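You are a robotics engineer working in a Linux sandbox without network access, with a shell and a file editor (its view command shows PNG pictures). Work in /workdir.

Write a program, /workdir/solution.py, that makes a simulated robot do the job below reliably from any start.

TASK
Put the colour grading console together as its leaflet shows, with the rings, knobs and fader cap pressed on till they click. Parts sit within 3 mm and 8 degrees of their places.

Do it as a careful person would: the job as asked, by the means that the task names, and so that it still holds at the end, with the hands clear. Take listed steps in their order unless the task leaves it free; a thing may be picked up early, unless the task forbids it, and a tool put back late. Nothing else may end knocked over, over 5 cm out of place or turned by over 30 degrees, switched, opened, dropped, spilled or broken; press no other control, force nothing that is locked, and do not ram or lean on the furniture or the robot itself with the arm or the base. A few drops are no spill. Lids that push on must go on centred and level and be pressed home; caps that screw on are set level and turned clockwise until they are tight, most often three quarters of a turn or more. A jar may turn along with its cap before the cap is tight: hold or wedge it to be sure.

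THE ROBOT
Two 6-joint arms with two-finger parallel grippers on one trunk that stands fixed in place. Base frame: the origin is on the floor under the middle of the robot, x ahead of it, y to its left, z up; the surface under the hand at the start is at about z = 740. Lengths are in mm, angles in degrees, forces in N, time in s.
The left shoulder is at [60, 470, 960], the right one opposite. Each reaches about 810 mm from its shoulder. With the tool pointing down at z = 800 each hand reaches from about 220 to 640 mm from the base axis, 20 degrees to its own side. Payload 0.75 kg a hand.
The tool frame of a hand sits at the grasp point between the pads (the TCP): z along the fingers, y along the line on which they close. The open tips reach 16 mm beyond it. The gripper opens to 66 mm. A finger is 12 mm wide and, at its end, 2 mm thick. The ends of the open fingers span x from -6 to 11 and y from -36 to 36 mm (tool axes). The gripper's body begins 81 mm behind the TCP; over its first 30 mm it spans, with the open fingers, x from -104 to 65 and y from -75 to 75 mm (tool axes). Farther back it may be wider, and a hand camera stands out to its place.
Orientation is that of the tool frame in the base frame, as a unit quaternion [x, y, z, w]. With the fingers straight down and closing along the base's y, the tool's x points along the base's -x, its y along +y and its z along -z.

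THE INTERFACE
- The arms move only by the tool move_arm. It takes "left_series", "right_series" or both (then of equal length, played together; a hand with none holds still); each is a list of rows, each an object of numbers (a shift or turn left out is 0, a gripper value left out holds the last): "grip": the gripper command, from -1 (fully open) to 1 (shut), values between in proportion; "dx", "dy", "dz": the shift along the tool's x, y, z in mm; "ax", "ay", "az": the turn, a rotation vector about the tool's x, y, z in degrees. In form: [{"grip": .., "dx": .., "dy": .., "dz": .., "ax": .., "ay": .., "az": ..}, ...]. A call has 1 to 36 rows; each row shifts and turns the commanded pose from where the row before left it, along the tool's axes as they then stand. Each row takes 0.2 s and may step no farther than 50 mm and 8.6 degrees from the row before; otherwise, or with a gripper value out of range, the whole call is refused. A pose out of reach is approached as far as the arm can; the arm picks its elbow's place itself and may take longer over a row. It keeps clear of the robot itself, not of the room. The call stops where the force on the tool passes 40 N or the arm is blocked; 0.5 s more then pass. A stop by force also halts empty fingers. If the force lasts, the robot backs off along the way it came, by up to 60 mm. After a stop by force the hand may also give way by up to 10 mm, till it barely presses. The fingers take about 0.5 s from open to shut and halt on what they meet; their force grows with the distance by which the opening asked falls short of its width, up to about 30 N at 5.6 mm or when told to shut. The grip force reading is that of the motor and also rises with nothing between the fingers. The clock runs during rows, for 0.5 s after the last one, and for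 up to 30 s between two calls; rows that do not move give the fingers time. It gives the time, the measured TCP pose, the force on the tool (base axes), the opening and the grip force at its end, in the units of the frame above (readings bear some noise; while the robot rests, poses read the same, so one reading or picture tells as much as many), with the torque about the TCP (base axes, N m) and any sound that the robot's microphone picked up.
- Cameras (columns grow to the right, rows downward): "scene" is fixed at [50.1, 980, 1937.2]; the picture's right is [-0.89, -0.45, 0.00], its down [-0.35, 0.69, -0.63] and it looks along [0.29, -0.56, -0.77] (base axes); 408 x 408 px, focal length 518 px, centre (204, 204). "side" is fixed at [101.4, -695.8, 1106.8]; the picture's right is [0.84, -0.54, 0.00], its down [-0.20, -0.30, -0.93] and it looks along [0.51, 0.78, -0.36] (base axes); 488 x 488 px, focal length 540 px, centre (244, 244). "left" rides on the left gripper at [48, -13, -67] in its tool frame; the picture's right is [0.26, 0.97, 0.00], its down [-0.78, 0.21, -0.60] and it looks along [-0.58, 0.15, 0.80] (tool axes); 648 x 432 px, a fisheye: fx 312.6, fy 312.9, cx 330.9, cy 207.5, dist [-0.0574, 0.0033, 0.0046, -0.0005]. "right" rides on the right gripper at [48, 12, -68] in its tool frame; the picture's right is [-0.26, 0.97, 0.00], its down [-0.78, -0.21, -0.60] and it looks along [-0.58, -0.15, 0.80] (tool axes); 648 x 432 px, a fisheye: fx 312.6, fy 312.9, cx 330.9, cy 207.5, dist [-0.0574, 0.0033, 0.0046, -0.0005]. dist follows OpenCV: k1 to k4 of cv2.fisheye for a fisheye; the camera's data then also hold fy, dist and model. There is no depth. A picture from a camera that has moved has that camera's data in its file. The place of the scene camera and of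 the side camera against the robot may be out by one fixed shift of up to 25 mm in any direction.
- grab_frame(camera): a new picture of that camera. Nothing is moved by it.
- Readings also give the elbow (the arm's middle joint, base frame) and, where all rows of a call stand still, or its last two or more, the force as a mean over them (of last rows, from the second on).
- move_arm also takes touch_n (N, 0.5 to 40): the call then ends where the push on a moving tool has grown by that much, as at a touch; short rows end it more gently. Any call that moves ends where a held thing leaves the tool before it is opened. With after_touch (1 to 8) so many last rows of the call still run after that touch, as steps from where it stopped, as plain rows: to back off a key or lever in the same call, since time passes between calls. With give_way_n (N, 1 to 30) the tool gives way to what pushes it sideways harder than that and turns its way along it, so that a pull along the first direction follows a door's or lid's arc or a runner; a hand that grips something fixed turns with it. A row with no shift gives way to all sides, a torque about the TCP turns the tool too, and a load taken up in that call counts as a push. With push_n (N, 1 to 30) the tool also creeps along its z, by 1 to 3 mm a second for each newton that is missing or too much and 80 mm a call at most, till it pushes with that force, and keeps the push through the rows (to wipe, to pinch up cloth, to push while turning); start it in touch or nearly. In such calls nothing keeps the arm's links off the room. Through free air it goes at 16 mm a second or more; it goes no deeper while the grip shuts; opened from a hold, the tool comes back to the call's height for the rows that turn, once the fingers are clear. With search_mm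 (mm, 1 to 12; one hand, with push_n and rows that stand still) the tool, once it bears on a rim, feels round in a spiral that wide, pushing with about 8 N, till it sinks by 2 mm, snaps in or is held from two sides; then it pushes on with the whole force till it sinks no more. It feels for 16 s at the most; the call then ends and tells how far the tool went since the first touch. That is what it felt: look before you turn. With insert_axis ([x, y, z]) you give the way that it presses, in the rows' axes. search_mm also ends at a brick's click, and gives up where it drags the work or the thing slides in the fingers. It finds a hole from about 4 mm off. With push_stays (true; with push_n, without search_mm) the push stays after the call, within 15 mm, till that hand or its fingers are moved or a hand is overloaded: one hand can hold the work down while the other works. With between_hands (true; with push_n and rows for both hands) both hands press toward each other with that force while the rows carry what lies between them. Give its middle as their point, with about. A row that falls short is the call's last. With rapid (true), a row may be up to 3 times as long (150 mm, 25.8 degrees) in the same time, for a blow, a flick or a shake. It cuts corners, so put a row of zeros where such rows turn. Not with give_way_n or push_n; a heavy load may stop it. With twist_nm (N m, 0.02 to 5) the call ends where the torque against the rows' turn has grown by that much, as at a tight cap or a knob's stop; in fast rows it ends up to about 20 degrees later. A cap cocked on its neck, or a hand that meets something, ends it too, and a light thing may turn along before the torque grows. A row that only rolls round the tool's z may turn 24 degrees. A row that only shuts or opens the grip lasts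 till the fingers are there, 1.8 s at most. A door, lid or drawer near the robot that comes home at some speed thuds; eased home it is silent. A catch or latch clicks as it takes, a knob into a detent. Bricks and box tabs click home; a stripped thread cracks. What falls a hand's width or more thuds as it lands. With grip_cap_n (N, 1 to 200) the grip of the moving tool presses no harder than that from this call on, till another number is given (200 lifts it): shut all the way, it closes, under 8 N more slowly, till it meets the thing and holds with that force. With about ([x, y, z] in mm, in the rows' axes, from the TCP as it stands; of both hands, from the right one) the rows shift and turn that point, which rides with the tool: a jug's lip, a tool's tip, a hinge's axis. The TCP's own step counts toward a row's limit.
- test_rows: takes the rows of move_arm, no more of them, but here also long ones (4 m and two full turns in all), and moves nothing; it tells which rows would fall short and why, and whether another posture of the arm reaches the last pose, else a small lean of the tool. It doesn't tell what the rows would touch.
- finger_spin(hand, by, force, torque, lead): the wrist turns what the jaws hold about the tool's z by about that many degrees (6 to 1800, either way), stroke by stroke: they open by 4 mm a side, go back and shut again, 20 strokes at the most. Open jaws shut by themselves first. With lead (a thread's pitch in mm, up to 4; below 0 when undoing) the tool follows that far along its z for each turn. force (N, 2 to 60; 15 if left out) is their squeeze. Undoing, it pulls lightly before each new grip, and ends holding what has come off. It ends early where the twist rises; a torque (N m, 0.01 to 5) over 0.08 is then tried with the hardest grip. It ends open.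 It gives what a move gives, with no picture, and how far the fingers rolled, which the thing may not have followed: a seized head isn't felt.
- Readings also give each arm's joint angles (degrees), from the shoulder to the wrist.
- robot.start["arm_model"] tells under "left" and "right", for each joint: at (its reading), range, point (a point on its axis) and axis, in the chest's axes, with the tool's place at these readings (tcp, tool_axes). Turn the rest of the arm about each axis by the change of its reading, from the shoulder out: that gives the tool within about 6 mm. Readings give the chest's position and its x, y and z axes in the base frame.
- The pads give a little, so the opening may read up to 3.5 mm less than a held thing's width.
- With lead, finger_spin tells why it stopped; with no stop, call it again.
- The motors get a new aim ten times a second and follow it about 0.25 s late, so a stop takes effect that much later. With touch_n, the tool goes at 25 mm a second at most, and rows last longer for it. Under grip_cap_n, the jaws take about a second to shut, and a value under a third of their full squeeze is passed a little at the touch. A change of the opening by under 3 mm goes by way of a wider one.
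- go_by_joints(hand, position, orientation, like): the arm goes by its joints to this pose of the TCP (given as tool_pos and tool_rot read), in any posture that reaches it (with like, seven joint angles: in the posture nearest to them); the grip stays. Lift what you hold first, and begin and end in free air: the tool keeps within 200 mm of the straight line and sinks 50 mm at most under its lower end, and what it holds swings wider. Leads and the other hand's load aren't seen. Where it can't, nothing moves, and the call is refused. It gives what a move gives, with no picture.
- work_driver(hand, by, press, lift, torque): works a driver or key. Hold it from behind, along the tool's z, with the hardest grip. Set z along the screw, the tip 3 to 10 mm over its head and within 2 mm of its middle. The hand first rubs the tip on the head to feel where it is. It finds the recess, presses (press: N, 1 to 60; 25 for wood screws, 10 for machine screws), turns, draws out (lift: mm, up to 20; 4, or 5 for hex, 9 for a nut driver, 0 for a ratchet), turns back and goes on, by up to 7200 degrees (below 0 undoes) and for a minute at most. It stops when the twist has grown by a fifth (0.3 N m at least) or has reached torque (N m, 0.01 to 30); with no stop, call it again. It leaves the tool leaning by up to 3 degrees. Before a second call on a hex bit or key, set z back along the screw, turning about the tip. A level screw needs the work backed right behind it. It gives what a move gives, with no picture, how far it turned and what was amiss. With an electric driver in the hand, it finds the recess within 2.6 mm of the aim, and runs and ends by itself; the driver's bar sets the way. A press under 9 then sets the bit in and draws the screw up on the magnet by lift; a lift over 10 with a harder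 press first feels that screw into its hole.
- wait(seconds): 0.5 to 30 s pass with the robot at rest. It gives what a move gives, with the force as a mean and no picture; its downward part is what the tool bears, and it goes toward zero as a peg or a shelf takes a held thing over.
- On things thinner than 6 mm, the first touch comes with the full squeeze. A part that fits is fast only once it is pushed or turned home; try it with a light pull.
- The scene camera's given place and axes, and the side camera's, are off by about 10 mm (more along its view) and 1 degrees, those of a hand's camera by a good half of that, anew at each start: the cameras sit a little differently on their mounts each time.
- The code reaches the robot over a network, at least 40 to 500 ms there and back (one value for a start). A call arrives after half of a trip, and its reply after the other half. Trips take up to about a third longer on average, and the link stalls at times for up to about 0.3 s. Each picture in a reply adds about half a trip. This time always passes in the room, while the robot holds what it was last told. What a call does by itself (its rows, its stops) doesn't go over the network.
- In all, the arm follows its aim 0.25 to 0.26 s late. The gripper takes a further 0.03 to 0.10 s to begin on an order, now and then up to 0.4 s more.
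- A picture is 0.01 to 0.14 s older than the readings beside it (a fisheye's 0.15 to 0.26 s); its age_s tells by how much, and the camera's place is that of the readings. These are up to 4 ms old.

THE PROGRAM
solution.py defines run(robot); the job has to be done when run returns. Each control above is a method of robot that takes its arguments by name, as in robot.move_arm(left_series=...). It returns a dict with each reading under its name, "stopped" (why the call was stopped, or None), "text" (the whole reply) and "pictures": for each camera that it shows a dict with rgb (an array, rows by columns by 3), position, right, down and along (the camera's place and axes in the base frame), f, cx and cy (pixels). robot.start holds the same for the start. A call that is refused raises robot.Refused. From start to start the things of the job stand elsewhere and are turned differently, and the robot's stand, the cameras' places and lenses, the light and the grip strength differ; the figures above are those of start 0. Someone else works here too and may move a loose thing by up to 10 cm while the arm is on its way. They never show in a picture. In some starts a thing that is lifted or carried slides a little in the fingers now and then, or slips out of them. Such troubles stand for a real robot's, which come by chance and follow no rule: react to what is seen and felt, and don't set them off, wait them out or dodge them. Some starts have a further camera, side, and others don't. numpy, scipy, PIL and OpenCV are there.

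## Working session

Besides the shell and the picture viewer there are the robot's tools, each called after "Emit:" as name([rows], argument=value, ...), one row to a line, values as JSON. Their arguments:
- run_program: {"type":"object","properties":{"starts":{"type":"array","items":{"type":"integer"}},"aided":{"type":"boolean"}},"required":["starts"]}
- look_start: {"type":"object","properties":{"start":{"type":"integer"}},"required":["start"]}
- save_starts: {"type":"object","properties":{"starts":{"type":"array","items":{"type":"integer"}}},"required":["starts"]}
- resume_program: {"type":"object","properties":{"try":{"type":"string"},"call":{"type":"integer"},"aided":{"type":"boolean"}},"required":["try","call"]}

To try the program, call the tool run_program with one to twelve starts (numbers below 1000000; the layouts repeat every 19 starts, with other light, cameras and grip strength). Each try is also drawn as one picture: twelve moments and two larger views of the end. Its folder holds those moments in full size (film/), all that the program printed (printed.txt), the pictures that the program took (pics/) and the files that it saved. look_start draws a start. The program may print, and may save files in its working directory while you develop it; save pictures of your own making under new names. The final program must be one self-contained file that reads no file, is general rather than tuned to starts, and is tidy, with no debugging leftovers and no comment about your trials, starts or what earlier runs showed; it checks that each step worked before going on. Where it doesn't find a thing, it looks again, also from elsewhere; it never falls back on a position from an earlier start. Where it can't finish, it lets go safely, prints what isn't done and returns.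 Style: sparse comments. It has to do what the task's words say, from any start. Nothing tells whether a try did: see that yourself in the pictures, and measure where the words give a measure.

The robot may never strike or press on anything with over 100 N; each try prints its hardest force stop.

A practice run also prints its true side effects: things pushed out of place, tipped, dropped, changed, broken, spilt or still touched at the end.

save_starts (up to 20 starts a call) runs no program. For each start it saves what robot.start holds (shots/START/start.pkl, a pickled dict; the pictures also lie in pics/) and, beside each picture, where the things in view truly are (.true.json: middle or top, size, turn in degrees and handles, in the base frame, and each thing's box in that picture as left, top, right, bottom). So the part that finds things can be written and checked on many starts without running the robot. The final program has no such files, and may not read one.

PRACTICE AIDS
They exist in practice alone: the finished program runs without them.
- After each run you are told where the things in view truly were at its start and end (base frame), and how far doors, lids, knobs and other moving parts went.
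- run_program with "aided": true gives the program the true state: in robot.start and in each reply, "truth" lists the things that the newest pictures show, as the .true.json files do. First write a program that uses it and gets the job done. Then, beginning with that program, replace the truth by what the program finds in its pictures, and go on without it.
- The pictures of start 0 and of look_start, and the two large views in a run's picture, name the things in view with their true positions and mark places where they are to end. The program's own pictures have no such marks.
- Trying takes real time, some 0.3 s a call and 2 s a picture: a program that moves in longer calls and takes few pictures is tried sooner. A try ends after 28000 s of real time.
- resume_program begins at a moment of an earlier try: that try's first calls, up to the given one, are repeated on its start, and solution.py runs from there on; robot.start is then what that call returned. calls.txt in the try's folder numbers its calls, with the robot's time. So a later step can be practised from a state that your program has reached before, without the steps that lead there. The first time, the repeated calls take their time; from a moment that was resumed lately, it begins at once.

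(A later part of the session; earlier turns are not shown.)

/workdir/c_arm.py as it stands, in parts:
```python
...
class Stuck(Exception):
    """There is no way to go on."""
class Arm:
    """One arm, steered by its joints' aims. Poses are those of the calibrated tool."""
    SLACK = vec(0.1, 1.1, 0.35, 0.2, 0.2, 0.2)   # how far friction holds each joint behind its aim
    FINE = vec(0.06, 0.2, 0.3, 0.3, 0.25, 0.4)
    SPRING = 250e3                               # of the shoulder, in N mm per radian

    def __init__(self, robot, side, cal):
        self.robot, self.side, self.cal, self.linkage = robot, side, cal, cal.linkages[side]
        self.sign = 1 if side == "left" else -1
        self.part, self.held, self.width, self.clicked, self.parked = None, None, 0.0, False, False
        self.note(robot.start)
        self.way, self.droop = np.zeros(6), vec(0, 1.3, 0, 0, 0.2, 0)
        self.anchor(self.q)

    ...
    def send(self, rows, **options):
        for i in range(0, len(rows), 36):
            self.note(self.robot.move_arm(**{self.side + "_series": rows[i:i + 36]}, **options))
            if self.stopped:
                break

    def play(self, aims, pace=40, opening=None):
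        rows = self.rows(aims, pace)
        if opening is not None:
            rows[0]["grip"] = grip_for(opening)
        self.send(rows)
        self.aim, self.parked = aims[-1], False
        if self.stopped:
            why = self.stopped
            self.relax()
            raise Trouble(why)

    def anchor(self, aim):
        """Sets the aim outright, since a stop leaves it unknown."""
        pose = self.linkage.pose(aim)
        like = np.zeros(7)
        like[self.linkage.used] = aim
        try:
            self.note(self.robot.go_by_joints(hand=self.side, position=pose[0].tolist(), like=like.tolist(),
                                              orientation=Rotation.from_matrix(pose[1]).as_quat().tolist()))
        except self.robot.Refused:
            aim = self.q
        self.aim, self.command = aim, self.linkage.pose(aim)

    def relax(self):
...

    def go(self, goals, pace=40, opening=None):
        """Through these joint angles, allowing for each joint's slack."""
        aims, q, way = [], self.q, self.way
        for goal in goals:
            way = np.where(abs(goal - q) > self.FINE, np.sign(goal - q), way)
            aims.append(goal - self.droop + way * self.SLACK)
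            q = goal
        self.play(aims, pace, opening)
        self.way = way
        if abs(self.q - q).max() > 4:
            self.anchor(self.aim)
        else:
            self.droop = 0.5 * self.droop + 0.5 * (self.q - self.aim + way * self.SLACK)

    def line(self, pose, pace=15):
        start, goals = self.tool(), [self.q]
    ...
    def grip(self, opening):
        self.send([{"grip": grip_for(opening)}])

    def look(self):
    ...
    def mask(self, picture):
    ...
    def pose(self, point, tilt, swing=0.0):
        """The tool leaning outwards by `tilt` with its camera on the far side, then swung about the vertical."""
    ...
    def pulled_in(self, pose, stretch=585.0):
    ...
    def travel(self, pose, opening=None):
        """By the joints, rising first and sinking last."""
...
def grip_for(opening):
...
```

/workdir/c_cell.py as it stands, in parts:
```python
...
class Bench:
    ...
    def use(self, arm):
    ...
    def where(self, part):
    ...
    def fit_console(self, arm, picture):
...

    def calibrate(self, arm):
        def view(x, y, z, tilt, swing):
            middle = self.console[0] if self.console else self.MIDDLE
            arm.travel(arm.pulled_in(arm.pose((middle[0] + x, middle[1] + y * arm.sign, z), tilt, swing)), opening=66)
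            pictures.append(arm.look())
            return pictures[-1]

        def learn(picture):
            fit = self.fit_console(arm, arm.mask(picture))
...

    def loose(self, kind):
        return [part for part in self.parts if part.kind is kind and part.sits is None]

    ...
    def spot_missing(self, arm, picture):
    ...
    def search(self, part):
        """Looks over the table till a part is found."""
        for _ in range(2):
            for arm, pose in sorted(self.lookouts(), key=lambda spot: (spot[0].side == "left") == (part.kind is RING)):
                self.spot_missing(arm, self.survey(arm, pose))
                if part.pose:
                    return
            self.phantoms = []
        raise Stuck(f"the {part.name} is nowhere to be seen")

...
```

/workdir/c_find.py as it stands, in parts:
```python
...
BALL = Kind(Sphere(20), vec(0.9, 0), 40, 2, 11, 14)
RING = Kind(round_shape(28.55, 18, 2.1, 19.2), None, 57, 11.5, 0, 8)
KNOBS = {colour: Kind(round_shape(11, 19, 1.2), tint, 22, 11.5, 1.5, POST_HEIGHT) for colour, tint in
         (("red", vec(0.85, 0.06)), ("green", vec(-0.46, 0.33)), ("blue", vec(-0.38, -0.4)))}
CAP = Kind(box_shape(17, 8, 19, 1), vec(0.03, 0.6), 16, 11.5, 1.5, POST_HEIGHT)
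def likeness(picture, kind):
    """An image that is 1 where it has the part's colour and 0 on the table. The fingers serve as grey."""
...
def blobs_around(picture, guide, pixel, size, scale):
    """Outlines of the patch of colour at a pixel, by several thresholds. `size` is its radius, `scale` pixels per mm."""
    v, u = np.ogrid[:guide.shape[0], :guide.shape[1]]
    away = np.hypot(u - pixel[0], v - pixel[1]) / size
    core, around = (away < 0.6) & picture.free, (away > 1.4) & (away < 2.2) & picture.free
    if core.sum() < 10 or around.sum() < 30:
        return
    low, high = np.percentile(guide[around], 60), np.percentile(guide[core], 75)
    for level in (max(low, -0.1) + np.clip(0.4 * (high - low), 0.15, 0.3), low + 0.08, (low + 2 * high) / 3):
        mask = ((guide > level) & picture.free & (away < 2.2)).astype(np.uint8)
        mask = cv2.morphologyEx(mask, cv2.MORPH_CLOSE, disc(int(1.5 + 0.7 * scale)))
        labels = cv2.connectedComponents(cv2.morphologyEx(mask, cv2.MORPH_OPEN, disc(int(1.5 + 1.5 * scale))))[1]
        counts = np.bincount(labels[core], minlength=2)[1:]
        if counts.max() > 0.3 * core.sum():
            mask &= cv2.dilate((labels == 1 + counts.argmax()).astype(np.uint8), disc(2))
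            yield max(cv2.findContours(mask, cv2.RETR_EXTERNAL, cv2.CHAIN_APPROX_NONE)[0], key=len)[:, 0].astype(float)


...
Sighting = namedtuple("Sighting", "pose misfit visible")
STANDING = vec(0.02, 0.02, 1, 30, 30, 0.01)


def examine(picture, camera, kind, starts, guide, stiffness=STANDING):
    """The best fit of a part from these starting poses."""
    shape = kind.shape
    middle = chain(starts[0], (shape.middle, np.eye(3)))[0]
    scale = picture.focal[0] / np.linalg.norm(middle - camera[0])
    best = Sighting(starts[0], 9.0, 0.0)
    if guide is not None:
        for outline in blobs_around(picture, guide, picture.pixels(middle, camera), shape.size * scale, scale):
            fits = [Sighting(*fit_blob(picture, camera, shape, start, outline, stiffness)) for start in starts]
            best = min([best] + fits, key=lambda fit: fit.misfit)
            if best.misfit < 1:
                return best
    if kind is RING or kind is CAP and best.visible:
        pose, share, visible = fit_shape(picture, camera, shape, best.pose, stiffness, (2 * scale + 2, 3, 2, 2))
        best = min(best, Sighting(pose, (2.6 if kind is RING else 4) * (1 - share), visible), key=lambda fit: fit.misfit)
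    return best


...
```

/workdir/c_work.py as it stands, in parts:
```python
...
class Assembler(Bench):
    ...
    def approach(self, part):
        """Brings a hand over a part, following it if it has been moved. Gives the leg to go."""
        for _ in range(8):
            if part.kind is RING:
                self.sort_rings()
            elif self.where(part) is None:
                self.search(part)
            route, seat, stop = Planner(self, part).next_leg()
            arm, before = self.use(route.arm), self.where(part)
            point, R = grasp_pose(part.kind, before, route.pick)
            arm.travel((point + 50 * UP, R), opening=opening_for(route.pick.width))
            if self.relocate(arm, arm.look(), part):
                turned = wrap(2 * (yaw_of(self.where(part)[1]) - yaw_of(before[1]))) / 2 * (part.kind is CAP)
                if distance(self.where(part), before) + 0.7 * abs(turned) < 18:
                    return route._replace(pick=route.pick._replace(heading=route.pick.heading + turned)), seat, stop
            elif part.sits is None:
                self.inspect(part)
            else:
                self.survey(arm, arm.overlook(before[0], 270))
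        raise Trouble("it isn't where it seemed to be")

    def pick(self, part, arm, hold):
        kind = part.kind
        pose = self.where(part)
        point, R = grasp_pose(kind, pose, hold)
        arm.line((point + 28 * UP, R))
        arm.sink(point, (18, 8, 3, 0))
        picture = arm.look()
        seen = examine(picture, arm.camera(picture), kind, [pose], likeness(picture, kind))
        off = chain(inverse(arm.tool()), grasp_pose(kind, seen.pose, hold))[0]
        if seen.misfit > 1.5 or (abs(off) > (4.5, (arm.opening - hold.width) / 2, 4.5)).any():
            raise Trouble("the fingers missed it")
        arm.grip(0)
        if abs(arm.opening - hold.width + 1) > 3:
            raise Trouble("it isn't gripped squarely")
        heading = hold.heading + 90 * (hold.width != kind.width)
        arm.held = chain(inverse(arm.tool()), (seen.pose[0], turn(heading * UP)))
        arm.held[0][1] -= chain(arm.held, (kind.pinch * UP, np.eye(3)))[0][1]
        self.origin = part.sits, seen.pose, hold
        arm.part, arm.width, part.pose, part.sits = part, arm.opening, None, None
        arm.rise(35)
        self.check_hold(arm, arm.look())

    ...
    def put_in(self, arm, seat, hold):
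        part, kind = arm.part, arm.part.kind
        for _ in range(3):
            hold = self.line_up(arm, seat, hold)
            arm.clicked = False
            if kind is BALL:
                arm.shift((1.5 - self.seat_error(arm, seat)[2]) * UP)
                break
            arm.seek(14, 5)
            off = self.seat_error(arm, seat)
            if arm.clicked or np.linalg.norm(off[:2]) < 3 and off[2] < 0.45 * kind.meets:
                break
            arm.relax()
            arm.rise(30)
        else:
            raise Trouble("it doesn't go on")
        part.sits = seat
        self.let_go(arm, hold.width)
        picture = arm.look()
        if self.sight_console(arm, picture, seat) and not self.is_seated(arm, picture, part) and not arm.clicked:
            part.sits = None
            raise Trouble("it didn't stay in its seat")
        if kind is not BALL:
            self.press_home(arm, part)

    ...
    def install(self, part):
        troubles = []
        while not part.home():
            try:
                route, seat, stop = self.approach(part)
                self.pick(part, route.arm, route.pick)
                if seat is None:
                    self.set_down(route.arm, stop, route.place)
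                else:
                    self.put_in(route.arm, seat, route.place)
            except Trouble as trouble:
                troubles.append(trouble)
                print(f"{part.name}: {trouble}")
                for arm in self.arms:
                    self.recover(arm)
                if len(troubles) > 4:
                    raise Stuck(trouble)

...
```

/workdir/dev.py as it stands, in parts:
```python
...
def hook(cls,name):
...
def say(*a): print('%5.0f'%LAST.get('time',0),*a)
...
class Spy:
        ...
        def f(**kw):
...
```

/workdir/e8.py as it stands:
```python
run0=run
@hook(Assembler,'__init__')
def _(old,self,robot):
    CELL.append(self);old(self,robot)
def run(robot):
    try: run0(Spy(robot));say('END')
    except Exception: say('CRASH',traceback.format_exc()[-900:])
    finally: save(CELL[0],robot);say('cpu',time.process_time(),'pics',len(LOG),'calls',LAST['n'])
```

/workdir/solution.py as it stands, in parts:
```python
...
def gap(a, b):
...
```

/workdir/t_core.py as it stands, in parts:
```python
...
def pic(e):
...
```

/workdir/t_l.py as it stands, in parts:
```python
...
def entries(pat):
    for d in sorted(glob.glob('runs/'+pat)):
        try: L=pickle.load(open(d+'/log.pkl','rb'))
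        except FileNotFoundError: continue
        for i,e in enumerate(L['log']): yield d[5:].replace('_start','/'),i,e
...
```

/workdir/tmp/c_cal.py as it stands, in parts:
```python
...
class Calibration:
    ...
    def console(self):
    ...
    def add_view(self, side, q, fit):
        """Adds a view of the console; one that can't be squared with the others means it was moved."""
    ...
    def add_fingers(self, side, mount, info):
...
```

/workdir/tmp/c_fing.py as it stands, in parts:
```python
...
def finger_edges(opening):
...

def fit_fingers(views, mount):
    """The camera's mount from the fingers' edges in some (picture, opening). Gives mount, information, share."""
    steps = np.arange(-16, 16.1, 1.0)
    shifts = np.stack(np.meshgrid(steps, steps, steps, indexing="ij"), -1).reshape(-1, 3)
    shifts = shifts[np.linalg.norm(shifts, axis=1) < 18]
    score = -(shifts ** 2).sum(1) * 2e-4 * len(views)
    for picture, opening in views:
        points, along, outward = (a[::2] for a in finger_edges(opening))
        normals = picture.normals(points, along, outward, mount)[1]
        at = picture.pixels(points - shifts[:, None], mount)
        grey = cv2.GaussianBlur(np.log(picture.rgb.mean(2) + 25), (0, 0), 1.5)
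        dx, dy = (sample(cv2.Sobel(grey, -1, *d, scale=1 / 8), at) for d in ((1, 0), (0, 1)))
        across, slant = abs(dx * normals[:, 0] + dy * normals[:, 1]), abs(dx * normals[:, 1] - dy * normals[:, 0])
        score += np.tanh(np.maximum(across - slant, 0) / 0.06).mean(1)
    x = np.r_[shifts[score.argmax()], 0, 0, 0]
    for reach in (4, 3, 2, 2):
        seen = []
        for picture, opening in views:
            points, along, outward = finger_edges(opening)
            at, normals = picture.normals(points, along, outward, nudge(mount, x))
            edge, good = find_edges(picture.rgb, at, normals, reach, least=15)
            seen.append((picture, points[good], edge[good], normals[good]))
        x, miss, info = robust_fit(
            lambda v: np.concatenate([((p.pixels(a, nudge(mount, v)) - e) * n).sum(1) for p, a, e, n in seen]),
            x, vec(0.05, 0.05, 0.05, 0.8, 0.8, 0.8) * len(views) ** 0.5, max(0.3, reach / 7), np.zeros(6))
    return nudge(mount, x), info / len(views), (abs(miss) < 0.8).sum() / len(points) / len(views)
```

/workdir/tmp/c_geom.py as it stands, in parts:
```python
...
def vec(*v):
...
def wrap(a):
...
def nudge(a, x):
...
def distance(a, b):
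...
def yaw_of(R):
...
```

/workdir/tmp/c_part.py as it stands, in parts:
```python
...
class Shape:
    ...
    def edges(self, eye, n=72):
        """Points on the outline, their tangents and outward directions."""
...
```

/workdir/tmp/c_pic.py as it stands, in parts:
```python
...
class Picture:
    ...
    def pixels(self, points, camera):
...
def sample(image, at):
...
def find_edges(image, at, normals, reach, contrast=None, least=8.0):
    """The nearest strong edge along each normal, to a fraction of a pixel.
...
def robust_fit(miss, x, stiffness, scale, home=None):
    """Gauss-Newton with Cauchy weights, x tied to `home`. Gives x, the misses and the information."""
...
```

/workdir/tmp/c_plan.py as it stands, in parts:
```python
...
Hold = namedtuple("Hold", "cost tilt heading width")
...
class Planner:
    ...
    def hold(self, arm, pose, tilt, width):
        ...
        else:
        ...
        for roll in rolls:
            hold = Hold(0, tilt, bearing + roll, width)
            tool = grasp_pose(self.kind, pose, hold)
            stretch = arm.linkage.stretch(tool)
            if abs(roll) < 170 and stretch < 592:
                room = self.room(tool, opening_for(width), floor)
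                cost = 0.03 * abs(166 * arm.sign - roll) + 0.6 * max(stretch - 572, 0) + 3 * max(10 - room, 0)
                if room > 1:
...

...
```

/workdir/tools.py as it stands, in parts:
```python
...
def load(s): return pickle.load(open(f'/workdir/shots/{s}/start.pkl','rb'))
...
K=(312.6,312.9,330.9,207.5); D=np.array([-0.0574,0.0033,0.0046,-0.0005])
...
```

```bash
cd /workdir
python - <<'E'
def sub(f,a,b):
    s=open(f).read();assert s.count(a)==1,(f,a,s.count(a));open(f,'w').write(s.replace(a,b))
s=open('c_fing.py').read()
s=s[:s.index('def fit_fingers')]+'''def mount_guesses(views, mount, count=10):
    """Shifts of the camera that lay the fingers' outlines on edges in some (picture, opening)."""
    steps = np.arange(-19, 19.1, 1.0)
    shifts = np.stack(np.meshgrid(steps, steps, steps, indexing="ij"), -1).reshape(-1, 3)
    shifts = shifts[np.linalg.norm(shifts, axis=1) < 19.5]
    score = -(shifts ** 2).sum(1) * 1e-4 * len(views)
    for picture, opening in views:
        points, along, outward = (a[::2] for a in finger_edges(opening))
        normals = picture.normals(points, along, outward, mount)[1]
        at = picture.pixels(points - shifts[:, None], mount)
        grey = cv2.GaussianBlur(np.log(picture.rgb.mean(2) + 25), (0, 0), 1.5)
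        dx, dy = (sample(cv2.Sobel(grey, -1, *d, scale=1 / 8), at) for d in ((1, 0), (0, 1)))
        across, slant = abs(dx * normals[:, 0] + dy * normals[:, 1]), abs(dx * normals[:, 1] - dy * normals[:, 0])
        score += np.tanh(np.maximum(across - slant, 0) / 0.06).mean(1)
    for _ in range(count):
        best = shifts[score.argmax()]
        score[np.linalg.norm(shifts - best, axis=1) < 3.5] = -np.inf
        yield best


def fit_fingers(views, mount, shift):
    """The camera's mount from the fingers' edges. Gives the share of edges found, the mount and the information."""
    x = np.r_[shift, 0, 0, 0]
    for reach in (4, 3, 2, 2):
        seen = []
        for picture, opening in views:
            points, along, outward = finger_edges(opening)
            at, normals = picture.normals(points, along, outward, nudge(mount, x))
            edge, good = find_edges(picture.rgb, at, normals, reach, least=15)
            seen.append((picture, points[good], edge[good], normals[good]))
        x, miss, info = robust_fit(
            lambda v: np.concatenate([((p.pixels(a, nudge(mount, v)) - e) * n).sum(1) for p, a, e, n in seen]),
            x, vec(0.05, 0.05, 0.05, 0.8, 0.8, 0.8) * len(views) ** 0.5, max(0.3, reach / 7), np.zeros(6))
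    return (abs(miss) < 0.8).sum() / len(points) / len(views), nudge(mount, x), info / len(views)


'''
open('c_fing.py','w').write(s)

s=open('c_cell.py').read()
a,b=s.index('    def calibrate'),s.index('    def loose')
s=s[:a]+'''    def view_console(self, arm, x, y, z, tilt, swing):
        middle = self.console[0] if self.console else self.MIDDLE
        arm.travel(arm.pulled_in(arm.pose((middle[0] + x, middle[1] + y * arm.sign, z), tilt, swing)), opening=66)
        return arm.look()

    def find_mount(self, arm):
        """Finds where a camera sits on its hand, from its fingers at several openings. Gives the pictures taken open."""
        pictures, nominal = [], self.cal.mounts[arm.side]
        for aside in (0, 40):
            for x, y, z, tilt, swing, opening in ((0, 60, 940, -10, 150, 45), (20, 0, 900, 0, 80, 22), (0, 0, 930, 25, 0, 33)):
                pictures.append(self.view_console(arm, x - aside, y + aside, z, tilt, swing))
                arm.grip(opening)
                pictures.append(arm.look())
            views = [(picture, picture.opening) for picture in pictures]
            share, mount, info = max((fit_fingers(views, nominal, shift) for shift in mount_guesses(views, nominal)),
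                                     key=lambda fit: fit[0])
            if share > 0.6:
                self.cal.add_fingers(arm.side, mount, info)
                return pictures[::2]
        raise Stuck(f"the {arm.side} camera doesn't make out its fingers")

    def calibrate(self, arm):
        def learn(picture):
            pictures.append(arm.mask(picture))
            fit = self.fit_console(arm, picture)
            if fit:
                self.cal.add_view(arm.side, picture.q, fit)
                self.console = self.cal.console()
            return bool(fit)

        pictures = []
        views = sum(learn(picture) for picture in self.find_mount(self.use(arm))[::-1])
        for x, y in ((-120, 120), (100, 150), (-150, -80), (100, -80)):
            if not views:
                views += learn(self.view_console(arm, x, y, 980, 30, 0))
        for k, spot in enumerate(((-20, 60, 870, 0, 30), (0, -30, 865, 35, 0), (-50, 20, 865, 15, -5),
                                  (-30, 0, 900, 30, 30), (-60, 60, 880, 10, 60), (0, 40, 950, 35, 0))):
            if k < 3 or views < 5:
                views += learn(self.view_console(arm, *spot))
        if views < 3:
            raise Stuck(f"the {arm.side} camera doesn't find the console")
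        for picture in pictures:
            self.spot_missing(arm, arm.mask(picture))

'''+s[b:]
open('c_cell.py','w').write(s)

# stops
sub('c_arm.py','''            if self.stopped:
                break

    def play''','''            if self.stopped:
                self.aim, self.command = self.q, self.linkage.pose(self.q)
                break

    def play''')
sub('c_arm.py','''        self.send(rows)
        self.aim, self.parked = aims[-1], False
''','''        self.aim, self.parked = aims[-1], False
        self.send(rows)
''')
sub('c_arm.py','''        except self.robot.Refused:
            aim = self.q
        self.aim, self.command = aim, self.linkage.pose(aim)
''','''            self.aim = self.q if self.stopped else aim
        except self.robot.Refused:
            self.aim = self.q
        self.command = self.linkage.pose(self.aim)
''')
sub('c_arm.py','''            self.droop = 0.5 * self.droop + 0.5 * (self.q - self.aim + way * self.SLACK)
''','''            droop = 0.5 * self.droop + 0.5 * (self.q - self.aim + way * self.SLACK)
            self.droop = self.DROOP + np.clip(droop - self.DROOP, -1.0, 1.0)
''')
sub('c_arm.py','np.zeros(6), vec(0, 1.3, 0, 0, 0.2, 0)','np.zeros(6), self.DROOP')
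sub('c_arm.py','''    FINE = vec''','''    DROOP = vec(0, 1.3, 0, 0, 0.2, 0)            # and how far its weight takes it beyond
    FINE = vec''')
sub('c_arm.py','''        self.send([{"grip": grip_for(opening)}])
''','''        for _ in range(2):
            self.send([{"grip": grip_for(opening)}])
            if not self.stopped:
                break
            self.relax()
''')
# cap holds
sub('c_plan.py','''            hold = Hold(0, tilt, bearing + roll, width)
''','''            skew, roll = max(abs(roll) - 166, 0), np.clip(roll, -166, 166)   # the closing jaws square a cap up
            hold = Hold(0, tilt, bearing + roll, width)
''')
sub('c_plan.py','if abs(roll) < 170 and stretch < 592:','if stretch < 592:')
sub('c_plan.py','cost = 0.03 * abs(166 * arm.sign - roll) + 0.6 * max(stretch - 572, 0) + 3 * max(10 - room, 0)','cost = 0.03 * abs(166 * arm.sign - roll) + skew + 0.6 * max(stretch - 572, 0) + 3 * max(10 - room, 0)')
sub('c_work.py','''                turned = wrap(2 * (yaw_of(self.where(part)[1]) - yaw_of(before[1]))) / 2 * (part.kind is CAP)
                if distance(self.where(part), before) + 0.7 * abs(turned) < 18:
                    return route._replace(pick=route.pick._replace(heading=route.pick.heading + turned)), seat, stop
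''','''                hold = Planner(self, part).hold(arm, self.where(part), route.pick.tilt, route.pick.width)
                if hold and distance(self.where(part), before) < 18 and abs(hold.heading - route.pick.heading) < 20:
                    return route._replace(pick=hold), seat, stop
''')
sub('c_work.py','np.linalg.norm(off[:2]) < 3 and','np.linalg.norm(off[:2]) < 6 and')
sub('c_work.py','if len(troubles) > 4:','if len(troubles) > 7:')
E
grep -n "droop" c_arm.py | cut -c1-150
cat > t_x.py <<'E'
from t_l import *
import sys
R=[]
for run,i,e in entries('014*'):
    if run in('014/104','014/105') or 'seen' not in e: continue
    n=e['tag'].split('/')[0];k=CAP if 'fader' in n else RING if n in('black r','grey ri','white r') else BALL if n[:4] in('righ','midd','left') else KNOBS[n.split()[0]]
    R.append((run,i,k,e))
    L=pickle.load(open('runs/'+run.replace('/','_start')+'/log.pkl','rb'))['log'] if not R[:-1] or R[-2][0]!=run else L
    R[-1]+=(L[i-1],L[i+1])
pickle.dump([(r[0],r[1],[BALL,RING,CAP,*KNOBS.values()].index(r[2]),*r[3:]) for r in R],open('tmp/picks.pkl','wb'));print(len(R))
E
python t_x.py
```

```text
28:        self.way, self.droop = np.zeros(6), self.DROOP
98:        self.anchor(self.q - self.droop)
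105:            aims.append(goal - self.droop + way * self.SLACK)
112:            droop = 0.5 * self.droop + 0.5 * (self.q - self.aim + way * self.SLACK)
113:            self.droop = self.DROOP + np.clip(droop - self.DROOP, -1.0, 1.0)
142:        aim[1] = self.q[1] - self.droop[1] + self.SLACK[1] + np.degrees(newtons * lever / self.SPRING)
131
```

```bash
cd /workdir && python - <<'E'
def sub(f,a,b):
    s=open(f).read();assert s.count(a)==1,(f,a,s.count(a));open(f,'w').write(s.replace(a,b))
sub('c_find.py','''    for level in (max(low, -0.1) + np.clip(0.4 * (high - low), 0.15, 0.3), low + 0.08, (low + 2 * high) / 3):
        mask = ((guide > level) & picture.free & (away < 2.2)).astype(np.uint8)
''','''    usual = guide > max(low, -0.1) + np.clip(0.4 * (high - low), 0.15, 0.3)
    burnt = (picture.rgb[..., 0] > 243) & (picture.rgb[..., 0] > picture.rgb[..., 1] - 3)
    for mask in (usual | burnt, usual, guide > low + 0.08, guide > (low + 2 * high) / 3):
        mask = (mask & picture.free & (away < 2.2)).astype(np.uint8)
''')
sub('c_find.py','            if best.misfit < 1:\n','            if best.misfit < 0.6:\n')
E
cat > t_y.py <<'E'
from t_l import *
import t_core
R=pickle.load(open('tmp/picks.pkl','rb'));K=[BALL,RING,CAP,*KNOBS.values()]
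for sz in(1,4):
  st=vec(.02,.02,sz,30,30,.01);out={}
  for run,i,k,e,h,_ in R:
    kind=K[k]
    if 'console1' in h and k==0: continue
    s=e['seen'];z=e['table']+25*(k==0);start=[(vec(*s[0][:2],z),s[1])];f=[]
    for x in(h,e):
        P=pic(x);f.append(examine(P,x['camera'],kind,start,likeness(P,kind),st))
    out.setdefault(min(k,3),[]).append([distance(f[0].pose,f[1].pose),f[0].pose[0][2]-z,f[1].pose[0][2]-z,f[0].misfit,f[1].misfit])
    if sz==4 and k==2: print(run,i,np.array(out[2][-1]))
  for k,v in sorted(out.items()): v=np.array(v);print(sz,['ball','ring','cap','knob'][k],len(v),'med',np.median(v,0),'max',abs(v).max(0))
E
python t_y.py | cut -c1-150
```

```text
1 ball 32 med [ 0.33 -1.42 -1.13  0.16  0.16] max [1.41 3.35 3.01 0.36 0.41]
1 ring 30 med [ 0.31 -0.13  0.12  0.7   0.91] max [0.74 1.88 1.59 0.99 1.38]
1 cap 18 med [ 0.59 -1.62 -1.63  0.22  0.19] max [3.96 3.61 6.59 0.89 1.11]
1 knob 43 med [0.38 1.38 1.06 0.17 0.14] max [1.04 2.71 2.96 0.42 0.42]
014/100 86 [ 0.58 -0.61 -1.51  0.34  0.18]
014/100 90 [ 0.86 -0.15 -0.49  0.21  0.18]
014/101 78 [ 0.64 -0.3  -0.64  0.2   0.17]
014/101 82 [ 0.47 -0.13 -0.57  0.26  0.17]
014/102 91 [ 0.29 -0.28 -1.31  0.18  0.83]
014/102 93 [ 0.66 -0.35 -0.5   0.23  0.21]
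014/102 95 [ 1.73 -0.21  0.66  1.01  1.07]
014/102 97 [ 0.35 -0.27 -0.63  0.24  0.27]
014/102 99 [ 0.13  0.18 -0.43  0.43  0.23]
014/102 103 [ 0.54 -0.25 -0.96  0.2   0.18]
014/103 82 [ 0.33 -0.07 -0.23  0.19  0.19]
014/103 86 [ 0.34 -0.21 -0.66  0.24  0.22]
014/106 82 [ 0.51 -0.52 -1.38  0.55  0.47]
014/106 86 [ 0.67 -0.32 -0.75  0.22  0.2 ]
014/108 76 [ 0.82 -0.61 -1.93  0.25  0.22]
014/108 80 [ 0.61 -0.16 -0.58  0.22  0.18]
014/109 86 [ 0.27 -0.37 -1.16  0.22  0.16]
014/109 90 [ 0.8  -0.28 -0.88  0.25  0.18]
4 ball 32 med [ 0.34 -0.33 -0.63  0.16  0.16] max [1.42 0.72 1.68 0.36 0.41]
4 ring 30 med [ 0.28 -0.05 -0.    0.7   1.01] max [0.8  0.46 0.54 1.41 1.47]
4 cap 18 med [ 0.56 -0.28 -0.65  0.23  0.2 ] max [1.73 0.61 1.93 1.01 1.07]
4 knob 43 med [0.4  0.18 0.33 0.17 0.14] max [0.92 0.3  0.89 0.42 0.42]
```

```bash
cd /workdir && python - <<'E'
def sub(f,a,b):
    s=open(f).read();assert s.count(a)==1,(f,a,s.count(a));open(f,'w').write(s.replace(a,b))
sub('c_find.py','STANDING = vec(0.02, 0.02, 1, 30, 30, 0.01)\n','')
sub('c_find.py','def examine(picture, camera, kind, starts, guide, stiffness=STANDING):','def examine(picture, camera, kind, starts, guide):')
sub('c_find.py','''    shape = kind.shape
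    middle = chain''','''    shape, stiffness = kind.shape, vec(0.02, 0.02, 1 if kind is BALL else 4, 30, 30, 0.01)
    middle = chain''')
sub('c_work.py','if seen.misfit > 1.5 or','if seen.misfit > 1.9 or')
open('dev.py','a').write('''@hook(Calibration,'add_fingers')
def _(old,self,side,m,info):
    say('fingers',side,gap(self.mounts[side],m),'shares',np.sort(LAST.pop('sh'))[::-1][:10].round(2).tolist());old(self,side,m,info)
@hook(None,'fit_fingers')
def _(old,*a):
    r=old(*a);LAST.setdefault('sh',[]).append(r[0]);return r
''')
E
./mk.sh e8.py && python chk.py solution.py | cut -c1-200
```

```text
undefined {}
unused [] []
attrs? []
long [1587, 1589, 1600, 1608, 1615, 1622, 1633, 1642]
```

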